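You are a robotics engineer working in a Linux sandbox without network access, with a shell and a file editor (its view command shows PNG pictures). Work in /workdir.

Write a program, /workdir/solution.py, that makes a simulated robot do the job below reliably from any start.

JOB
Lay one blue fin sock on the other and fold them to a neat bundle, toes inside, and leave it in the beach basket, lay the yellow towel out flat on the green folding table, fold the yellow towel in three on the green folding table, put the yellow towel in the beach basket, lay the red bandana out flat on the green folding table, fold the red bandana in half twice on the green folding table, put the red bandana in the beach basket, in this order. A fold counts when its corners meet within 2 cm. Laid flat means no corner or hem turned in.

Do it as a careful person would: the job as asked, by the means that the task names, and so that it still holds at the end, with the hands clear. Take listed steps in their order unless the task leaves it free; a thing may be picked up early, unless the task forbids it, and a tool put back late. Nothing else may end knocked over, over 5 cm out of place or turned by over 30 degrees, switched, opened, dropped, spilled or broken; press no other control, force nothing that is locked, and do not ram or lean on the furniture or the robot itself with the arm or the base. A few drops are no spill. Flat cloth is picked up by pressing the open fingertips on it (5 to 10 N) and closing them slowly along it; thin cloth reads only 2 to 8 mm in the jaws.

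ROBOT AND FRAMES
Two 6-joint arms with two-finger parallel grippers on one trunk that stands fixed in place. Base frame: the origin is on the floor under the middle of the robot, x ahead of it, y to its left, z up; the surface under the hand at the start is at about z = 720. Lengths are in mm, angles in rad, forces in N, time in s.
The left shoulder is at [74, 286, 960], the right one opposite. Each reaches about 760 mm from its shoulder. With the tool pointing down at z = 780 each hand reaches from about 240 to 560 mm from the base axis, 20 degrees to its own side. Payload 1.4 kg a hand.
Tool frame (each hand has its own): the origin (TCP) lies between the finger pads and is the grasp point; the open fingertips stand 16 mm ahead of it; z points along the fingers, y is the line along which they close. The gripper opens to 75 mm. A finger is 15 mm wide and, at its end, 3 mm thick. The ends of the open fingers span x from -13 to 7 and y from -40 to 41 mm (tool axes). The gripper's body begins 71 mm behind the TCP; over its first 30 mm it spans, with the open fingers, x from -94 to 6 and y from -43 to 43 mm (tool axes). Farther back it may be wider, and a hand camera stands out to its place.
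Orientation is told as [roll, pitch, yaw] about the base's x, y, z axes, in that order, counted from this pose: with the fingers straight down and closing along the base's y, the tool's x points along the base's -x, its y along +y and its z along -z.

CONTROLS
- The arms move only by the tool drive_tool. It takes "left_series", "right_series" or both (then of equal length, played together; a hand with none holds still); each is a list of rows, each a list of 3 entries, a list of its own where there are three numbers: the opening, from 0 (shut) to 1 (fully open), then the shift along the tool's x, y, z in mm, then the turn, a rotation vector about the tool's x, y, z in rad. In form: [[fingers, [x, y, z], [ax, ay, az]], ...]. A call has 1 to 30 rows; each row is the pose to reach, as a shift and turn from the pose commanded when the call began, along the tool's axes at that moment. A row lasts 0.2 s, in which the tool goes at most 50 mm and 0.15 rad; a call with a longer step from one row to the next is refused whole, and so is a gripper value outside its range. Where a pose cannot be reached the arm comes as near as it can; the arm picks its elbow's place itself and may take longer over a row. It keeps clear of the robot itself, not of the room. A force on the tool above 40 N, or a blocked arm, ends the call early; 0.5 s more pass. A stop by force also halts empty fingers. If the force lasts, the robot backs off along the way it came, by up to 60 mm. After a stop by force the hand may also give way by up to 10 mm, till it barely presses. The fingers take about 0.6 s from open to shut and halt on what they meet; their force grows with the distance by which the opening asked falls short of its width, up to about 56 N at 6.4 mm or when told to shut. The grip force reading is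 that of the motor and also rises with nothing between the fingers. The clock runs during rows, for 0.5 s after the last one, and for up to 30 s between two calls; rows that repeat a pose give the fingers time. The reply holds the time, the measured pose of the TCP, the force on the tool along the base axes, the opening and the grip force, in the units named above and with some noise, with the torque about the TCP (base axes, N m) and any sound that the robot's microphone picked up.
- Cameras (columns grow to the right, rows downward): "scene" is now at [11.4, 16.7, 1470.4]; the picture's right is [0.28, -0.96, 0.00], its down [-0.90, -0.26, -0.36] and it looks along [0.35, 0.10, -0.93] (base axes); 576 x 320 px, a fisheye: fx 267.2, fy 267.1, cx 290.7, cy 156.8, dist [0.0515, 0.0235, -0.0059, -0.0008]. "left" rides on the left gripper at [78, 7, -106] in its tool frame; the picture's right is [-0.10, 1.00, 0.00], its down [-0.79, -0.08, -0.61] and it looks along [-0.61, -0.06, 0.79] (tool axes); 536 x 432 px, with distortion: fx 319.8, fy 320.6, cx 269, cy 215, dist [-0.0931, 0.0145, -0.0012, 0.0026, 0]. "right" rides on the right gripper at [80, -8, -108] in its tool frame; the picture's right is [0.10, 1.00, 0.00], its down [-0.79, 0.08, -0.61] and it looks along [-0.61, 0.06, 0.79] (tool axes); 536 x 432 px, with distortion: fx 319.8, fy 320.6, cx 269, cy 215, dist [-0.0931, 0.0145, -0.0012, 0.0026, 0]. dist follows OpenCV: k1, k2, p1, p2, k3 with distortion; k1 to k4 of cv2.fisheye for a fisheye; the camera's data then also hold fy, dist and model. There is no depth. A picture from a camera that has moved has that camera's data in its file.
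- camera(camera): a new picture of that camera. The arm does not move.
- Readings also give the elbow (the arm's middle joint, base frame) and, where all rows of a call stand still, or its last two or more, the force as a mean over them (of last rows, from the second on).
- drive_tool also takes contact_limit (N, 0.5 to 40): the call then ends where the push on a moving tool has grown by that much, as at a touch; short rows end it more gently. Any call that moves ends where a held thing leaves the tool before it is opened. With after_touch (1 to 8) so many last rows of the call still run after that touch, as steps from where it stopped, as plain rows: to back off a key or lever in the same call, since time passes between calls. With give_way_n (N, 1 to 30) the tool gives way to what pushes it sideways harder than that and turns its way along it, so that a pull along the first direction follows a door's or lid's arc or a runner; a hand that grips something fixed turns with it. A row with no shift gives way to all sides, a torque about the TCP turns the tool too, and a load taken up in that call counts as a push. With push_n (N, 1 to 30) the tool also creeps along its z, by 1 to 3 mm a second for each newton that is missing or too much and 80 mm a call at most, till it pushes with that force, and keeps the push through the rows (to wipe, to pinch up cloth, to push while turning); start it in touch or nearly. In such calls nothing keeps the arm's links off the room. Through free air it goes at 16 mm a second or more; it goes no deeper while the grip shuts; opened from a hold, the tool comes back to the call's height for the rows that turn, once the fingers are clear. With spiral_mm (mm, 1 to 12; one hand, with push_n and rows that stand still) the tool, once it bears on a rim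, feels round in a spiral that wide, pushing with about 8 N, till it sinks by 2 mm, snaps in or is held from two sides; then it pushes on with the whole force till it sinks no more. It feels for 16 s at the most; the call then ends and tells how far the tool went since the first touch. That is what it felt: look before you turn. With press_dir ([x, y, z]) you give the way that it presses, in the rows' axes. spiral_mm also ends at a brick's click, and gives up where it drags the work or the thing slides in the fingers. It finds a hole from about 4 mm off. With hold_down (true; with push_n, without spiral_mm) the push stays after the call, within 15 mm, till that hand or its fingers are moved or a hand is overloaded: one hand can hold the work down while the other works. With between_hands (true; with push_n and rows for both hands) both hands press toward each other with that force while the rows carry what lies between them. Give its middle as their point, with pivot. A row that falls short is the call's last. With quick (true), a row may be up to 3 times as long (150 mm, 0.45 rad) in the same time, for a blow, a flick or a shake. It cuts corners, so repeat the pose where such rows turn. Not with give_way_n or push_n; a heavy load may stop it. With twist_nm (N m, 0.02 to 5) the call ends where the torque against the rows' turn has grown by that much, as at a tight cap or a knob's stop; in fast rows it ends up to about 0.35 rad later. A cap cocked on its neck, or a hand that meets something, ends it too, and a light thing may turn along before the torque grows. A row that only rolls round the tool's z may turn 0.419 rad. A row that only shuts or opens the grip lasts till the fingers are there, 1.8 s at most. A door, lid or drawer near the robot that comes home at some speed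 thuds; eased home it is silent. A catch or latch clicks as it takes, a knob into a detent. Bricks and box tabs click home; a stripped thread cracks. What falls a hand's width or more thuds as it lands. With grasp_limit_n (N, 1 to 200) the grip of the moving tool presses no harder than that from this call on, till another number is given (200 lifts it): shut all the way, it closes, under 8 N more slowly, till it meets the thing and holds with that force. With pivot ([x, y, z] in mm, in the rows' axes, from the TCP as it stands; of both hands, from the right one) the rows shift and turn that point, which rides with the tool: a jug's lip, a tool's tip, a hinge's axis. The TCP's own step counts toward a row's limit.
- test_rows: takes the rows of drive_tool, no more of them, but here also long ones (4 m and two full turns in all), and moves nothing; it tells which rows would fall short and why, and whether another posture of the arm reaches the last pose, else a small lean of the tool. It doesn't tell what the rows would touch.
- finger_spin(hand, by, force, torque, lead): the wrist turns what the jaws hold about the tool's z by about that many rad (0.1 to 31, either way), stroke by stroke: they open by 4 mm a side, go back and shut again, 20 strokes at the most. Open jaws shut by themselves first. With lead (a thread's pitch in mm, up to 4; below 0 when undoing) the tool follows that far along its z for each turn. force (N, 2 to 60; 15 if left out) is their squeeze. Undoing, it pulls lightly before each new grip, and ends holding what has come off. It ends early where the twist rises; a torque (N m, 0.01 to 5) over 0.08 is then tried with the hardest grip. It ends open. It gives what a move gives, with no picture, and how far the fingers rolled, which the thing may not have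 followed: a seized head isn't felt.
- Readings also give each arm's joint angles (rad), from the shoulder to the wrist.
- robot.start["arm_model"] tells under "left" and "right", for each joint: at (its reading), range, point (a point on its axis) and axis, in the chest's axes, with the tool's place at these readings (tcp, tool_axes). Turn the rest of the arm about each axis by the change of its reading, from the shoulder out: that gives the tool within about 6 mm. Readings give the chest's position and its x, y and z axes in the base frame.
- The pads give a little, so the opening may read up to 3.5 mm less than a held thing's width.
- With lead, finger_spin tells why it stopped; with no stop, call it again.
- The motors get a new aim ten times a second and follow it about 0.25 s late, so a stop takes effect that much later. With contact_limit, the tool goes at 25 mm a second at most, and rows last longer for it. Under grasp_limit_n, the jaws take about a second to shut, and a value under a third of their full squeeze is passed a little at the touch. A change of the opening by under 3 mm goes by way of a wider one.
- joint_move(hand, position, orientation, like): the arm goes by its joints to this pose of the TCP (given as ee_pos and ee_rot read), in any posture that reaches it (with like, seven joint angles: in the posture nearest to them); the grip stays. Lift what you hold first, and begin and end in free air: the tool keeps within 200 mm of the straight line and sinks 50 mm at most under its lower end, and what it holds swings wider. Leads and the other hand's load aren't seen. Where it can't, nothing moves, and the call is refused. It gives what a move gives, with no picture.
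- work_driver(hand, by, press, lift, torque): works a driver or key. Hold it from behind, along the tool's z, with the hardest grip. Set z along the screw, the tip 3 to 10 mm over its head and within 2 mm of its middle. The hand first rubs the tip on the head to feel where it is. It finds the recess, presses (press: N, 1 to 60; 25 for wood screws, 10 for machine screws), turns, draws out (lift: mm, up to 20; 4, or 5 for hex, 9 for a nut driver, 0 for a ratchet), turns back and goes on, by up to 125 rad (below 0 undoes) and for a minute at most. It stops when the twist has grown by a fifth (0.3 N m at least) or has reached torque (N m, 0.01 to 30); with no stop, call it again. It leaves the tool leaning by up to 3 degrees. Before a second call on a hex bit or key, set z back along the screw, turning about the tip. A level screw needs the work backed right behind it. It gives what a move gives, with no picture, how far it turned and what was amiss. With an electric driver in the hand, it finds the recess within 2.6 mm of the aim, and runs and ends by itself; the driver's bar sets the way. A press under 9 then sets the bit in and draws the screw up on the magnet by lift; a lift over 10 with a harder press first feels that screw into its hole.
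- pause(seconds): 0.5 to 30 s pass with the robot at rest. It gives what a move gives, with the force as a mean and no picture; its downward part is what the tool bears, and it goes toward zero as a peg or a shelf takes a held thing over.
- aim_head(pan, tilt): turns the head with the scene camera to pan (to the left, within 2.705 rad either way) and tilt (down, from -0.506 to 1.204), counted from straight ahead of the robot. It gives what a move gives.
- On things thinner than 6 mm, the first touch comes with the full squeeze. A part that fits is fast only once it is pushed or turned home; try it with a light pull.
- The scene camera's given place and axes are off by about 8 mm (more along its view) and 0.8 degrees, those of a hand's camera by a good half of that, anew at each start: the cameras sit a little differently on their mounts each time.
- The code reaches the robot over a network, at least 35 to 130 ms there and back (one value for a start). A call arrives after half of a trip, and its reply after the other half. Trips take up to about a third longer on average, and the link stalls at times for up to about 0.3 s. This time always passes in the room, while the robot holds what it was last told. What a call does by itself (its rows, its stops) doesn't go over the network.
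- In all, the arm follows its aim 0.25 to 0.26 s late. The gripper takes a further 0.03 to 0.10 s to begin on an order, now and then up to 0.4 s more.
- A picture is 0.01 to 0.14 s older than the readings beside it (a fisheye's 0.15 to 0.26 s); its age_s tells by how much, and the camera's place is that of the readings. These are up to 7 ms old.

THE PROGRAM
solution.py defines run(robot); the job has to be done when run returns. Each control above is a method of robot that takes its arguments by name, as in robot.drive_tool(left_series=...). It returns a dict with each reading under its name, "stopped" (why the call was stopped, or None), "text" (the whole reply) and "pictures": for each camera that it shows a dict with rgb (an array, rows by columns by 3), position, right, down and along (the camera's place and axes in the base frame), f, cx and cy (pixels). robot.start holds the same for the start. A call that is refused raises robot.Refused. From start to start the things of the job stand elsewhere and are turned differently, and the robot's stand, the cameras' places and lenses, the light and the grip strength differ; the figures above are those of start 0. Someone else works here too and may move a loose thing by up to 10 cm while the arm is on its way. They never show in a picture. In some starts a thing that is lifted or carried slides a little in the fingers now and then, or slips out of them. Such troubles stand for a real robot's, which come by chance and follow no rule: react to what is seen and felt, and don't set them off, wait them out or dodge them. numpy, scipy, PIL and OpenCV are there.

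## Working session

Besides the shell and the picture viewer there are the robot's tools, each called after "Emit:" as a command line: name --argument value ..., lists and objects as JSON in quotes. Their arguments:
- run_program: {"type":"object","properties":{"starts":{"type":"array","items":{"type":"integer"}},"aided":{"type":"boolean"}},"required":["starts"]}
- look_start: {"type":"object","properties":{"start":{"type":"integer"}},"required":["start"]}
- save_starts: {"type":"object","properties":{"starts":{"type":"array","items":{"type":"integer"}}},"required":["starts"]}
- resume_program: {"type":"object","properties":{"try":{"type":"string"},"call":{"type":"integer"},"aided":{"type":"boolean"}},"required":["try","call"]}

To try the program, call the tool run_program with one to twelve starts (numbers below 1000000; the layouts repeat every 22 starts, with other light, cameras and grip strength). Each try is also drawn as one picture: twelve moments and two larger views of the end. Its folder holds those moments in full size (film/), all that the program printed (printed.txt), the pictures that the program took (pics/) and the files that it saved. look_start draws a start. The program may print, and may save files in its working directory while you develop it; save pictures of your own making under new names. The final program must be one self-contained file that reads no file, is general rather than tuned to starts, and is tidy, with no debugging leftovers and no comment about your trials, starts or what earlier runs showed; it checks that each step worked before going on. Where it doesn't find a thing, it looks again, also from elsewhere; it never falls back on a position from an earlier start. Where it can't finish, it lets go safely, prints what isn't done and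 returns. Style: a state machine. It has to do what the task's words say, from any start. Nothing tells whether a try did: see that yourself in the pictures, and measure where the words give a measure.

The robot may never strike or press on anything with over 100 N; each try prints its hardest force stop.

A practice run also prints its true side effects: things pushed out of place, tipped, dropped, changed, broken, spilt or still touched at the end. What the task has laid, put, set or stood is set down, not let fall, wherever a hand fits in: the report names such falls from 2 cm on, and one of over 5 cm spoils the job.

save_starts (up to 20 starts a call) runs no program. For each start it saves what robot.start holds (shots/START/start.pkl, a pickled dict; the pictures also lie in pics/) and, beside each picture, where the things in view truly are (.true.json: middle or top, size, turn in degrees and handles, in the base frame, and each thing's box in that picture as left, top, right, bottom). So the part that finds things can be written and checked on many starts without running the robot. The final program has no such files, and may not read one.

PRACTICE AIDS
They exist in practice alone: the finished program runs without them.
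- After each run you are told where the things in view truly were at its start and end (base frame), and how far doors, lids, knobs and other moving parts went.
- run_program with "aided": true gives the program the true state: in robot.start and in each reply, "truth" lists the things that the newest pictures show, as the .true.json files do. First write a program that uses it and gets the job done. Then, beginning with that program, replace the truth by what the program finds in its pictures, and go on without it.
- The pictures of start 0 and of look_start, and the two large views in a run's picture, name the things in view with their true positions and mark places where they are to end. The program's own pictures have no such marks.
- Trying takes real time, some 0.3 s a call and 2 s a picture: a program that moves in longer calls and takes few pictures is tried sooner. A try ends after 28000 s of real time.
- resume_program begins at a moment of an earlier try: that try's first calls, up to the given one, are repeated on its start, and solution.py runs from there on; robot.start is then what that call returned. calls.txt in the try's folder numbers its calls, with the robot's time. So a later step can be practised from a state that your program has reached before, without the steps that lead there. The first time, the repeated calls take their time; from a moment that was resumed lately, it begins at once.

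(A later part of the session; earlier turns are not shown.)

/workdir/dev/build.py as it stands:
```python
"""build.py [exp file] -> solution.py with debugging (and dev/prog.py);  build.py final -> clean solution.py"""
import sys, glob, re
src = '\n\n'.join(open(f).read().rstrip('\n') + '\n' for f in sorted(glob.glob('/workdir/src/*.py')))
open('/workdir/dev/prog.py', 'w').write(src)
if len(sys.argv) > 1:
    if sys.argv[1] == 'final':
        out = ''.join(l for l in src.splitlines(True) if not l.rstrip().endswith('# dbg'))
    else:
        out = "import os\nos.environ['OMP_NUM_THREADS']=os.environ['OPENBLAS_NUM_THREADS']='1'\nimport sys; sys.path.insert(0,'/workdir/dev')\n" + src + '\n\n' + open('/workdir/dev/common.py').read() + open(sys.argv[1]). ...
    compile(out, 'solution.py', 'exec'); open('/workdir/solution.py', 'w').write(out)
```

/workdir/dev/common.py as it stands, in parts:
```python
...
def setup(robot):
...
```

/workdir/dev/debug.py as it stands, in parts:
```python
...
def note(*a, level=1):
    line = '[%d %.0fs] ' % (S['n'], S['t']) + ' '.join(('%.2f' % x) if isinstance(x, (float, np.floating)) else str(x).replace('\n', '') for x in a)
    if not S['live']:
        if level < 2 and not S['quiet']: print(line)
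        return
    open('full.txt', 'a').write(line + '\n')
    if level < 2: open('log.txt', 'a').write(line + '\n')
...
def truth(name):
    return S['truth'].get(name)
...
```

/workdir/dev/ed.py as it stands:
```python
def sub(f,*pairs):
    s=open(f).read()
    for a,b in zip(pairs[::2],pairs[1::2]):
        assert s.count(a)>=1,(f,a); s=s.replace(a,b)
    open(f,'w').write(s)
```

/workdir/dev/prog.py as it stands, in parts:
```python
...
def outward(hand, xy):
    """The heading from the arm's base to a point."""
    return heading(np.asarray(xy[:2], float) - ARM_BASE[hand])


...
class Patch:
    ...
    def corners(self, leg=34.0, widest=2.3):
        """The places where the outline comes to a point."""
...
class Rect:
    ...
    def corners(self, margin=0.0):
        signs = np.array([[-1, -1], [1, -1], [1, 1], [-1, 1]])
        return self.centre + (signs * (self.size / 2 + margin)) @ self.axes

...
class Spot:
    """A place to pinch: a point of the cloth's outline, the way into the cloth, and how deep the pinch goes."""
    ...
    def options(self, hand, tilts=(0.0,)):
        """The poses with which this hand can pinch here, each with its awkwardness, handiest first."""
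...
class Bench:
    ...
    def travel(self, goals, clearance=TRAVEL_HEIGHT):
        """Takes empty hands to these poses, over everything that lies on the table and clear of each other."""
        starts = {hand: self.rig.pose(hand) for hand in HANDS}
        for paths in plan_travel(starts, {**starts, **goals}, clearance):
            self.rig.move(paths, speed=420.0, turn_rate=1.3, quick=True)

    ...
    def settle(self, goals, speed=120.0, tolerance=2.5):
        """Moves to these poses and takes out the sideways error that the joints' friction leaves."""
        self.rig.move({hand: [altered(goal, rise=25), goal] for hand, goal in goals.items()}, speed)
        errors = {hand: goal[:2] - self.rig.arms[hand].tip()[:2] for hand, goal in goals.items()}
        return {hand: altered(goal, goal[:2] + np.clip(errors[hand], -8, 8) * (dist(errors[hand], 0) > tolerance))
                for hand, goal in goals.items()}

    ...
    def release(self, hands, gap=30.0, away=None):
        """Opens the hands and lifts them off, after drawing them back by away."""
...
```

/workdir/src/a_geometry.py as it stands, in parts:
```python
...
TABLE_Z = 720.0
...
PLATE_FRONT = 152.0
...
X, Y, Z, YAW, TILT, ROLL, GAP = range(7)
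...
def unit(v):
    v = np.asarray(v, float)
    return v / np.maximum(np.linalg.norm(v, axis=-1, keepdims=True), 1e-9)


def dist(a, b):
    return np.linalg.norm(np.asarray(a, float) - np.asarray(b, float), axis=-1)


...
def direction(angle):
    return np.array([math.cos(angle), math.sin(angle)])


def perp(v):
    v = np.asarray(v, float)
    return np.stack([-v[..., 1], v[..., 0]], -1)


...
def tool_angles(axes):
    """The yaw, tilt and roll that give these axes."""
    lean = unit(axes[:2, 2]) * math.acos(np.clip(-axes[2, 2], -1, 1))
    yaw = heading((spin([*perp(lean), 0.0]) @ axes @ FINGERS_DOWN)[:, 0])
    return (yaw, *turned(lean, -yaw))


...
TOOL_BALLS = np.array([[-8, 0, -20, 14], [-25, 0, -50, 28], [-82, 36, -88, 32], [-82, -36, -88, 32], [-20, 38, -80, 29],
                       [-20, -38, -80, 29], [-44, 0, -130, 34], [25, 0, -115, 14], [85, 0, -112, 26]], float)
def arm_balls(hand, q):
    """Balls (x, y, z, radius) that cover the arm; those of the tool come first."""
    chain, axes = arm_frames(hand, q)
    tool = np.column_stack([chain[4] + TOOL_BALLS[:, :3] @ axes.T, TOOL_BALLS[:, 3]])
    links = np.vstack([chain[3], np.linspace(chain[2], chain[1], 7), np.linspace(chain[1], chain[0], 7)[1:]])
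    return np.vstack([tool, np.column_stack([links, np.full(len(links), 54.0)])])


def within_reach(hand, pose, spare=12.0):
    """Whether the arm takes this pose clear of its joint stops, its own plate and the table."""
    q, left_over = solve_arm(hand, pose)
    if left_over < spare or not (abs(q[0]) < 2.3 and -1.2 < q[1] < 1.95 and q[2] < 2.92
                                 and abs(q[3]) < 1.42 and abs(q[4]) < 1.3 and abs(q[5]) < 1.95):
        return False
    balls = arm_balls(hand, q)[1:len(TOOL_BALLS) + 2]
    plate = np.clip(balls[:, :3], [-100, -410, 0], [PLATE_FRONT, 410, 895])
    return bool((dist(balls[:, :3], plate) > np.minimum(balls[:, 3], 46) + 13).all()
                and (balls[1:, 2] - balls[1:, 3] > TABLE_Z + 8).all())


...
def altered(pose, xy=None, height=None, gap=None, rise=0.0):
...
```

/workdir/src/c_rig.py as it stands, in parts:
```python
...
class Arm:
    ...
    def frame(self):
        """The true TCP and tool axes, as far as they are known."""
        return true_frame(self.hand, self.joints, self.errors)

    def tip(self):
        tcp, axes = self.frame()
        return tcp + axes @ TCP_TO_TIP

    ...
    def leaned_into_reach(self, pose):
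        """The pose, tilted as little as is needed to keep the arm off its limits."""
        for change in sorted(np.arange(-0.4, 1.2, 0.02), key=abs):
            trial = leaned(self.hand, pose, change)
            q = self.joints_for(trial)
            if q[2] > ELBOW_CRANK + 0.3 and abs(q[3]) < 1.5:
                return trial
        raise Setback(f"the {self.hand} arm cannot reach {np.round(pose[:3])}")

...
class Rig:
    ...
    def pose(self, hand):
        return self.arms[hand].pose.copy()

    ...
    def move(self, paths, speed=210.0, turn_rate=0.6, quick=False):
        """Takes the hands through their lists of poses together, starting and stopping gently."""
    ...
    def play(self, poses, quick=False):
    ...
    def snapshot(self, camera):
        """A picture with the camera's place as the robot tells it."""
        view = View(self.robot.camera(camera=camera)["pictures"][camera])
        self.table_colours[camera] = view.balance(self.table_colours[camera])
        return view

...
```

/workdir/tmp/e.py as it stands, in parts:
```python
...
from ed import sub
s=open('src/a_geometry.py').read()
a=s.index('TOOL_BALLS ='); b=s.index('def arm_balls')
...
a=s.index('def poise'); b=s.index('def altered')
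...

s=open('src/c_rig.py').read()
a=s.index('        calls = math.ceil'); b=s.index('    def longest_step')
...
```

View /workdir/tmp/a.png

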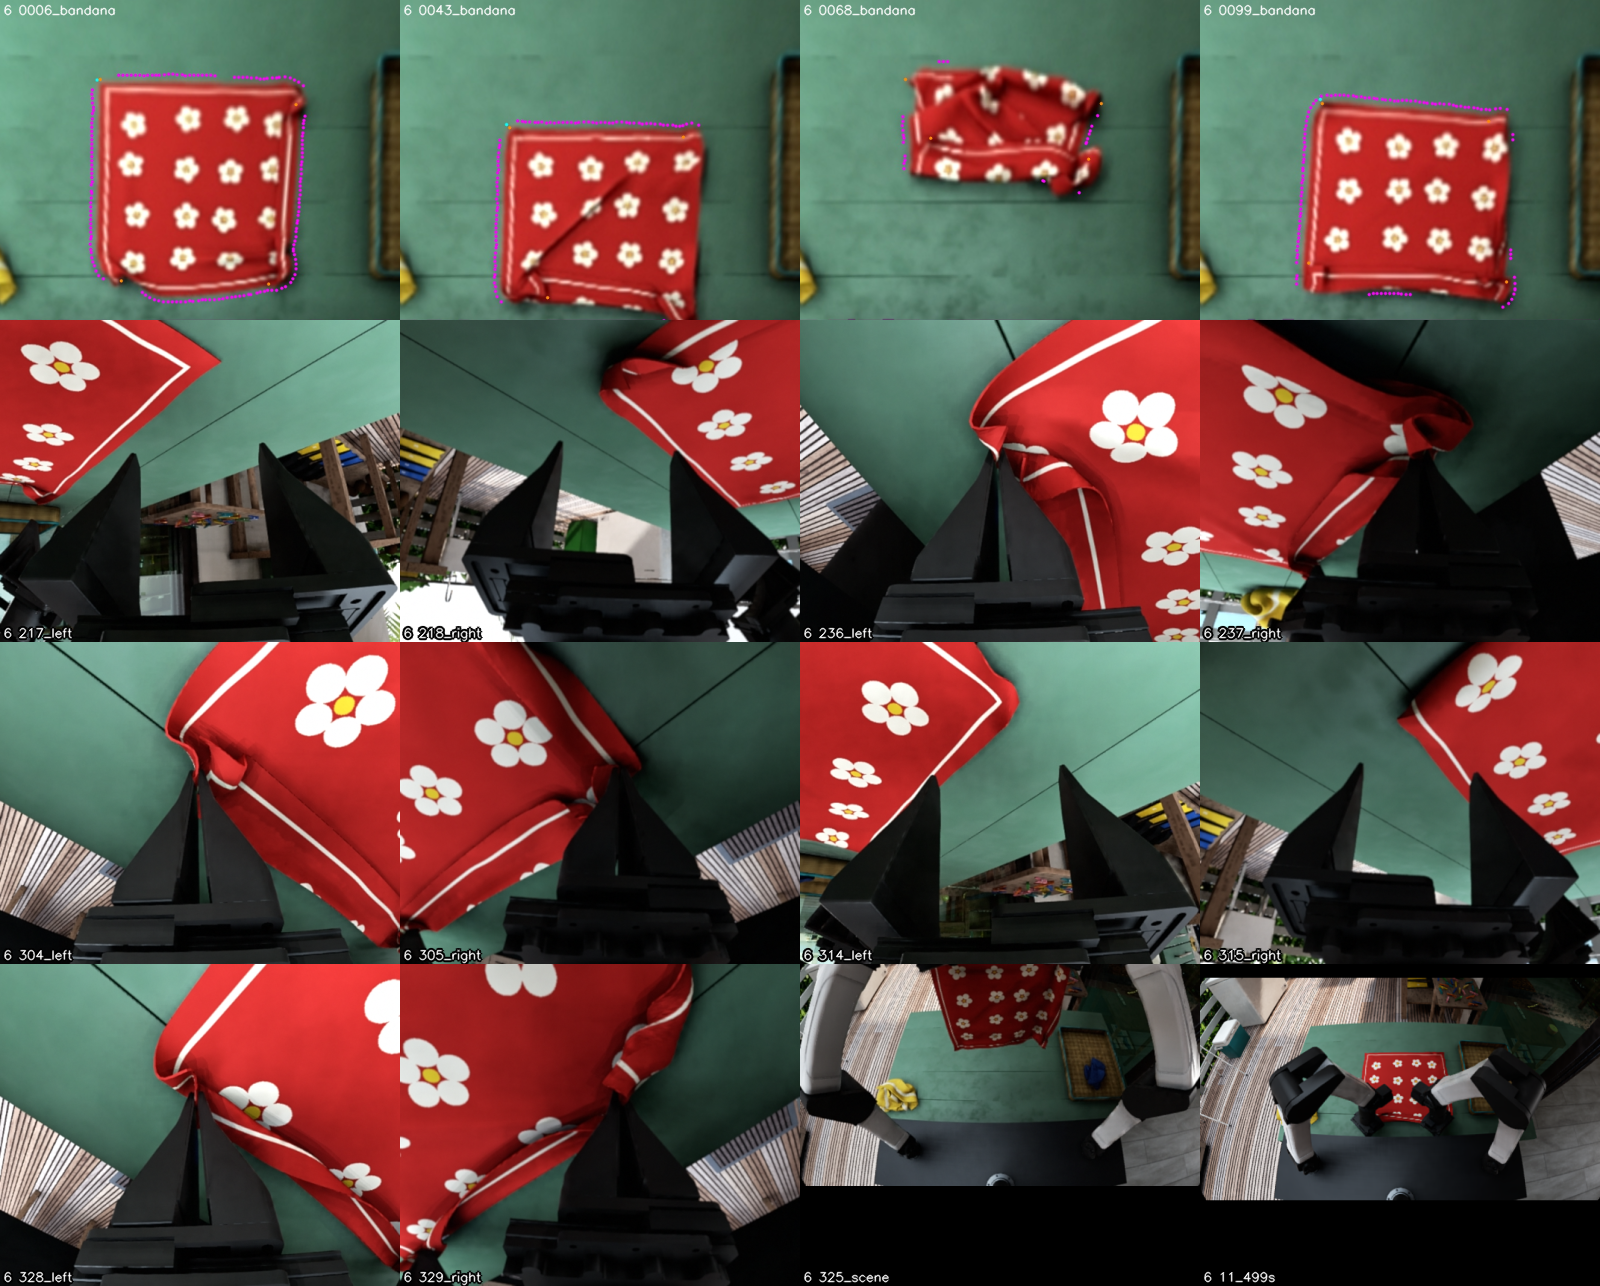

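```bash
cd /workdir && grep -E "pinch|PINCH" runs/013_start6/log.txt | W=170 dev/lg; cat runs/012*/log.txt | grep PINCH | dev/lg | awk '{print $4,$5,$6,$7,$8,$9,$10; if (NF>11) print $4,$5,$11,$12,$13,$14,$15}' | tr -d '[]' | awk '$6<0.35' | tr '\n' ';'; cat runs/012*/log.txt | grep -c PINCH
python3 - <<'E'
import sys; sys.path.insert(0,'dev')
from ed import sub
sub('src/a_geometry.py','''    balls = arm_balls(hand, q)[1:len(TOOL_BALLS) + 2]
    plate = np.clip(balls[:, :3], [-100, -410, 0], [PLATE_FRONT, 410, 895])
    return bool((dist(balls[:, :3], plate) > np.minimum(balls[:, 3], 46) + 13).all()
                and (balls[1:, 2] - balls[1:, 3] > TABLE_Z + 8).all())
''','''    balls = arm_balls(hand, q)[2:len(TOOL_BALLS)]
    return bool(plate_gap(hand, q) > 13 and (balls[:, 2] - balls[:, 3] > TABLE_Z + 8).all())
''','''def within_reach''','''def plate_gap(hand, q):
    """How far the hand and wrist keep from the plate that carries the arms."""
    balls = arm_balls(hand, q)[1:len(TOOL_BALLS) + 2]
    plate = np.clip(balls[:, :3], [-100, -410, 0], [PLATE_FRONT, 410, 895])
    return (dist(balls[:, :3], plate) - np.minimum(balls[:, 3], 46)).min()


def within_reach''')
sub('src/c_rig.py','''np.arange(-0.4, 1.2, 0.02)''','''np.arange(-0.6, 1.2, 0.02)''','''and abs(q[3]) < 1.5:''','''and abs(q[3]) < 1.5 and plate_gap(self.hand, q) > 8:''')
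E
grep -E "^\[(2[5-9]|9[1-4]|11[5-8]) " runs/013_start6/full.txt | grep " l \[" | dev/lg
cat > dev/exp4.py <<'E'
def experiment(robot):
    b=setup(robot); rig=b.rig; h='left'; arm=rig.arms[h]
    inward=unit([-1,-1])
    for din,dout,F,roll in ((44,4,7,0),(32,-12,7,0.04),(32,-12,12,0),(32,8,10,-0.03),(26,-10,10,0.0),(40,-10,10,0.0)):
        c=corners('red')[0,:2] if debug.truth('red') else np.array([658.,207])
        sp=Spot(c,inward,(din+dout)/2,din-dout,0.1); p=sp.options(h)[0][1]
        p[ROLL]=roll*np.sign(-perp(direction(p[YAW]))@inward)
        b.travel({h:altered(p,height=40)},40 if dist(rig.pose(h)[:2],c)<80 else 150)
        p=b.settle({h:altered(p,height=16)})[h]; p=altered(p,height=-6)
        for k in range(4):
            rig.move({h:p},speed=50); lack=F-arm.force[2]
            if lack<1.5: break
            p=altered(p,rise=-np.clip(2*lack,-2,9))
        p=rig.pose(h); note('TEST',din,dout,F,roll,'tilt',p[TILT],'cmd',p[Z]-720,'tip',(arm.tip()[:2]-c)@inward,(arm.tip()[:2]-c)@perp(inward),arm.tip()[2],arm.force,np.round(tool_angles(arm.frame()[1]),3))
        rig.snapshot(h)
        for s in(0.6,0.25,0):
            try: rig.play({h:[altered(rig.pose(h),gap=s*sp.gap)]})
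            except Setback: pass
            rig.snapshot(h); k=corners('red')[0]; note('   ',arm.width,'corner',(k[:2]-c)@inward,k[2],'tip',(arm.tip()[:2]-c)@inward,arm.tip()[2],arm.force[2])
        rig.move({h:altered(p,height=8,gap=0)}); rig.move({h:altered(p,p[:2]-8*inward,height=8,gap=0)}); b.release([h]); rig.snapshot(h)
E
python3 dev/build.py dev/exp4.py
```

```text
[13 340s] pinch {left: [651 192 723] [-4.2 0  4 ] -18 right: [643 -140 724] [-0.9 -0.1 1.3] -18}
[14 352s] PINCH bandana 0.00 [True 0.0 0.6 0.0 #0:26 True 0.0 0.5 2.6 #3:45]
[18 356s] pinch {left: [644 190 724] [-1.3 0.4 3.5] -16}
[19 358s] PINCH bandana 16.00 [True 0.0 0.6 1.8 #0:32]
[50 400s] pinch {left: [547 179 722] [-2.7 1.4 9.2] -17 right: [571 -144 722] [0.8 0.4 4.4] -18}
[51 402s] PINCH bandana 0.00 [True 0.0 0.2 2.2 #1:6 True 0.0 0.3 0.0 #2:19]
[53 405s] pinch {right: [565 -142 723] [-2  -0.6 5.4] -6}
[54 408s] PINCH bandana 16.00 [True 0.0 0.3 1.8 #2:28]
[75 436s] pinch {left: [650 175 724] [-1.8 0.6 3.6] -18 right: [600 -159 724] [-1.8 -0.6 5.7] -16}
[76 439s] PINCH bandana 0.00 [True 0.0 0.6 0.0 #0:46 True 0.0 0.4 3.1 #3:16]
[80 443s] pinch {left: [647 173 724] [-4.1 1.3 5.2] -18}
[81 446s] PINCH bandana 16.00 [True 0.0 0.6 1.9 #0:33]
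[106 477s] pinch {left: [601 153 723] [-1.8 1.7 4.1] -18 right: [579 -158 722] [-2.2 -0.9 5.1] -17}
[107 480s] PINCH bandana 0.00 [True 0.0 0.4 2.1 #1:3 True 0.0 0.3 1.9 #2:9]
towel 0.00 True 0.0 0.0 0.0 #2:33;towel 0.00 True 0.0 0.1 0.0 #0:104;towel 0.00 True 0.0 0.3 0.0 #1:20;bandana 0.00 True -0.0 0.0 0.0 #0:27;bandana 0.00 True 0.0 0.0 0.0 #2:2;towel 0.00 True 0.0 0.1 0.0 #0:23;bandana 0.00 True 0.0 0.0 0.0 #0:12;bandana 0.00 True -0.0 0.1 0.0 #0:36;bandana 0.00 True 0.0 0.0 0.0 #2:2;bandana 16.00 True 0.0 0.0 0.0 #2:20;bandana 0.00 True -0.0 0.4 0.3 #2:15;bandana 0.00 True -0.0 0.4 0.2 #0:38;bandana 0.00 True 0.0 0.6 0.2 #0:24;59
[25 372s] l [248 155.91 726 -1.96 -0.06 -0.23 0 ] off [11 -12 3] F [2 -0.7 3.8] w 1.80
[28 378s] l [248 155.91 726 -1.96 -0.06 -0.23 31.8 ] off [3 -3 3] F [-0.7 -0.1 3.6] w 32.30
[29 379s] l [223.25 180.66 769 -1.96 -0.06 -0.23 31.8 ] off [7 -7 -41] F [1.4 -0.5 1.7] w 32.30
[93 463s] l [275 174.61 726 -2.36 0.04 -0.15 31.9 ] off [4 -4 2] F [0.2 0.6 -0.7] w 31.40
[94 464s] l [250.25 199.36 769 -2.36 0.04 -0.15 31.9 ] off [3 -4 -34] F [0.6 0.5 -1.1] w 31.40
[117 497s] l [268 150.84 726 -2.36 0.04 -0.24 32.1 ] off [-1 -7 1] F [0.1 -0.3 1.7] w 32.40
[118 498s] l [243.25 175.59 769 -2.36 0.04 -0.24 32.1 ] off [5 -11 -41] F [1.4 -0.3 0.2] w 32.40
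```

Emit:
resume_program --try "012_start6" --call 176 --aided true

```text
start 6: the program ran to its end; ended at 351 s after 20 calls; force stops 0; side effects: none; picture: runs/014_start6/film.png
truly, at the start (base frame, mm): beach basket top [477.0, -447.0, 724.0], turned -92.0 degrees; blue fin sock middle [380.0, 26.0, 723.0], its own corners (two of the hem, then the upper outer ends) [[229.0, 134.0, 726.0], [343.0, -50.0, 722.0], [566.0, -33.0, 723.0], [556.0, 42.0, 726.0]], the middle of its top edge [359.0, 47.0, 722.0], 100% lying open; blue fin sock middle [375.0, -151.0, 723.0], its own corners (two of the hem, then the upper outer ends) [[254.0, -9.0, 726.0], [320.0, -215.0, 722.0], [541.0, -253.0, 723.0], [549.0, -178.0, 726.0]], the middle of its top edge [359.0, -125.0, 722.0], 100% lying open; yellow towel middle [391.0, 384.0, 742.0], its own corners [[342.0, 403.0, 723.0], [410.0, 524.0, 723.0], [455.0, 465.0, 731.0], [322.0, 236.0, 734.0]], 25% lying open; green folding table top [500.0, -40.0, 720.0], turned -90.0 degrees; red bandana middle [680.0, 348.0, 756.0], its own corners [[709.0, 350.0, 721.0], [583.0, 249.0, 729.0], [731.0, 330.0, 728.0], [754.0, 475.0, 721.0]], 13% lying open
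truly, at the end (base frame, mm): beach basket top [475.0, -449.0, 724.0], turned -91.0 degrees; blue fin sock middle [406.0, -454.0, 736.0], its own corners (two of the hem, then the upper outer ends) [[425.0, -461.0, 725.0], [336.0, -462.0, 725.0], [426.0, -488.0, 726.0], [434.0, -503.0, 729.0]], the middle of its top edge [402.0, -455.0, 745.0], 35% lying open; blue fin sock middle [412.0, -452.0, 756.0], its own corners (two of the hem, then the upper outer ends) [[423.0, -447.0, 748.0], [344.0, -434.0, 771.0], [430.0, -493.0, 744.0], [458.0, -447.0, 730.0]], the middle of its top edge [411.0, -442.0, 764.0], 39% lying open; yellow towel middle [298.0, 487.0, 747.0], its own corners [[265.0, 568.0, 723.0], [297.0, 561.0, 669.0], [313.0, 572.0, 781.0], [235.0, 393.0, 723.0]], 19% lying open; green folding table top [500.0, -40.0, 720.0], turned -90.0 degrees; red bandana middle [466.0, 18.0, 723.0], its own corners [[673.0, 214.0, 722.0], [283.0, 188.0, 721.0], [266.0, -106.0, 731.0], [619.0, -156.0, 750.0]], 85% lying open; beach basket middle [475.0, -449.0, 740.0], turned -91.0 degrees
```

```bash
cd /workdir; R=$(ls -d runs/* | tail -1); grep -v -E "anchor|  width|pinch" $R/log.txt | W=220 dev/lg; cat > dev/tips.py <<'E'
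import sys,cv2,numpy as np
n=int(sys.argv[1]); o=[cv2.resize(cv2.imread(f)[60:250,160:390],(300,248)) for f in sys.argv[2:]]
while len(o)%n: o.append(o[0]*0)
cv2.imwrite('/workdir/tmp/a.png',np.vstack([np.hstack(o[i:i+n]) for i in range(0,len(o),n)]))
E
python3 dev/tips.py 5 $R/pics/*left.png
```

```text
[8 337s] TEST 44 4 7 0 tilt 0.60 cmd -22.80 tip 17.18 9.04 722.96 [-4.1 1.9 6.4] [-0.79 0.65 0.02]
[11 343s] 24.40 corner -0.00 721.00 tip 19.97 723.57 4.60
[13 345s] 8.50 corner 9.90 721.00 tip 17.25 723.52 4.80
[15 346s] 0.10 corner 1.41 721.00 tip 16.91 723.17 3.50
[20 350s] Traceback most recent call last: | File "solution.py" line 1685 in run | try: experimentrobot | | File "solution.py" line 1710 in experiment | sp=Spotcinwarddin+dout/2din-dout0.1; p=sp.optionsh[0][1] | | IndexE
[20 350s] real 46.64
```

View /workdir/tmp/a.png

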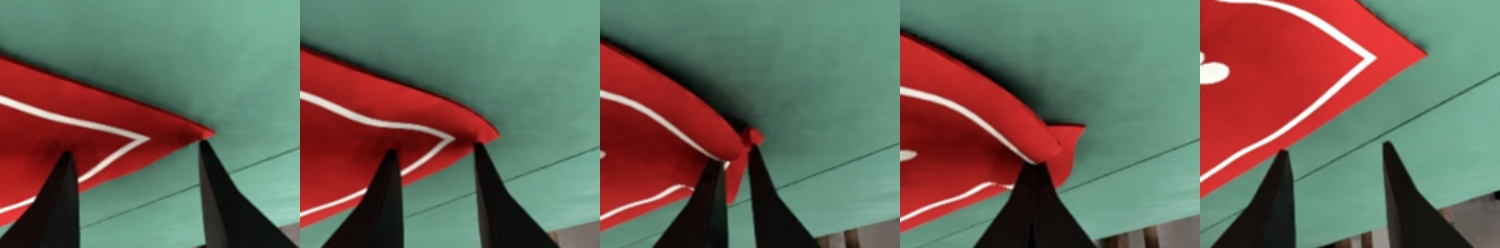

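```bash
cd /workdir && dev/lg runs/014_start6/full.txt | sed -n 5,12p; cat > tmp/t5.py <<'E'
import sys,re; sys.path.insert(0,'/workdir/dev')
from off import *
rows=[]
for f in glob.glob('runs/01[23]_start*/full.txt'):
    H={'l':[],'r':[]}
    for l in open(f):
        m=re.match(r'\[(\d+) \d+s\]\s+([lr]) \[(.*?)\] off \[(.*?)\] F \[(.*?)\] w (.*)',l)
        if m: H[m[2]].append((np.array(m[3].split(),float),np.array(m[4].split(),float),np.array(m[5].split(),float),float(m[6])))
    for h,L in H.items():
        for i,(p,o,F,w) in enumerate(L[:-5]):
            if p[2] in(736,739) and p[6]>30 and L[i+1][0][2]<720:
                j=next(j for j in range(i+1,i+9) if L[j][0][6]==0); u=direction(outward('left' if h=='l' else 'right',p)); U=np.array([u,perp(u)])
                E=lambda k:U@(L[k][0][:2]+L[k][1][:2]-p[:2])
                rows.append(np.r_[p[4],E(i),o[2],E(i+1),L[i+1][0][2]+L[i+1][1][2]-720,E(j-1),L[j-1][2][2],E(j),L[j][3]])
R=np.array(rows); print(len(R))
for lo,hi in((-1,-.01),(-.01,.15),(.15,.45),(.45,1)):
    S=R[(R[:,0]>lo)&(R[:,0]<=hi)]; print(lo,hi,len(S),S.mean(0).round(1),S.std(0).round(1))
print(R[R[:,-1]<0.35].round(1))
E
python3 tmp/t5.py
```

```text
[4 333s] l [641.03 190.03 760 -0.79 0.6 0 40 ] off [0 -0 2] F [-1.6 1 0.8] w 40.50
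[5 334s] l [641.03 190.03 736 -0.79 0.6 0 40 ] off [3 -1 4] F [2.6 0.1 -0.4] w 40.50
[6 336s] l [638.41 190.72 714 -0.79 0.6 0 40 ] off [6 -1 10] F [-0.5 -0.1 1 ] w 40.50
[7 336s] l [638.41 190.72 705 -0.79 0.6 0 40 ] off [9 -3 19] F [-1.6 0.2 3.1] w 40.50
[8 337s] l [638.41 190.72 697.2 -0.79 0.6 0 40 ] off [14 -2 26] F [-4.1 1.9 6.4] w 40.50
[8 337s] TEST 44 4 7 0 tilt 0.60 cmd -22.80 tip 17.18 9.04 722.96 [-4.1 1.9 6.4] [-0.79 0.65 0.02]
[10 343s] l [638.41 190.72 697.2 -0.79 0.6 0 24 ] off [14 -7 26] F [-3 -0.3 4.6] w 24.40
[11 343s] 24.40 corner -0.00 721.00 tip 19.97 723.57 4.60
103
-1 -0.01 4 [-0.2  0.6  1.3  0.5  1.6  0.2  3.5  2.1  0.8  8.8  7.5 -1.3  5.4] [0.1 1.5 1.4 1.1 1.3 0.7 4.6 0.9 0.4 2.3 3.8 1.9 2.3]
-0.01 0.15 60 [0.  1.3 0.5 2.8 1.3 0.4 4.1 1.3 0.3 6.9 2.4 0.1 4.2] [0.  1.  1.4 1.4 1.  0.9 2.6 1.  1.  1.8 3.6 3.1 3.7]
0.15 0.45 26 [ 0.4  1.8  0.1  4.2  2.2 -0.   4.2  4.   0.1  6.1  9.2  0.2  2.4] [0.1 1.  1.3 1.4 1.4 0.8 1.9 2.8 0.9 1.3 4.  3.2 1.6]
0.45 1 13 [ 0.6  0.7  0.4  4.2  4.9  0.9  5.4 10.   0.   3.8 13.4 -1.5  1.8] [0.  2.4 1.3 2.7 2.4 0.9 1.3 3.2 1.2 1.  3.  2.9 1.1]
[[ 0.   1.   0.2  1.   2.   0.4  5.   1.2 -0.8  6.8  9.8 -3.3  0. ]
 [ 0.   0.7  2.7  5.   1.4  1.2  4.   1.4  1.2  4.6  0.2 -0.7  0. ]
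 [ 0.   0.9 -1.1  4.   1.9 -1.2  1.   0.9 -1.1  5.3  2.  -0.2  0. ]
 [ 0.   0.9  0.4  4.   1.3 -0.5  4.   2.7 -1.   3.6  1.3 -0.5  0. ]
 [ 0.   3.1  0.4  6.   0.7  2.1  4.   0.2  0.8  7.   1.5  0.3  0. ]
 [ 0.4  0.5  1.3  5.   2.2 -0.   3.   5.4  0.3  6.2 12.1  0.2  0.3]
 [ 0.6  1.2 -0.8  5.   3.8  1.7  4.   8.   0.5  3.8 12.5 -1.8  0.2]
 [ 0.4  1.4  0.4  4.   1.4  0.4  3.   1.4  0.4  6.1  6.3  0.9  0.2]
 [ 0.  -0.5  1.3  3.   0.4  0.9  4.   0.9 -0.4  6.7  3.9  1.6  0. ]
 [ 0.1  0.8  0.5  5.   0.8  0.5  4.   0.8  0.5  5.7 -0.3 -1.4  0. ]
 [ 0.1  1.8  3.2  4.   2.2  0.1  8.   2.2  0.1  5.3  3.1 -1.6  0. ]
 [ 0.3  1.  -0.2  5.   1.9 -0.5  5.   1.9 -0.5  3.9  6.5  1.5  0. ]
 [ 0.6  0.8  1.2  4.   4.9  0.9  5.  10.   0.8  4.  13.7 -2.6  0. ]
 [ 0.6  1.7  1.4  4.   6.1  0.3  5.  11.2  0.3  3.6 15.9 -2.7  0. ]
 [ 0.3  2.2  0.4  4.   3.5  1.   2.   7.3 -0.1  4.4 11.9  4.7  0. ]]
```

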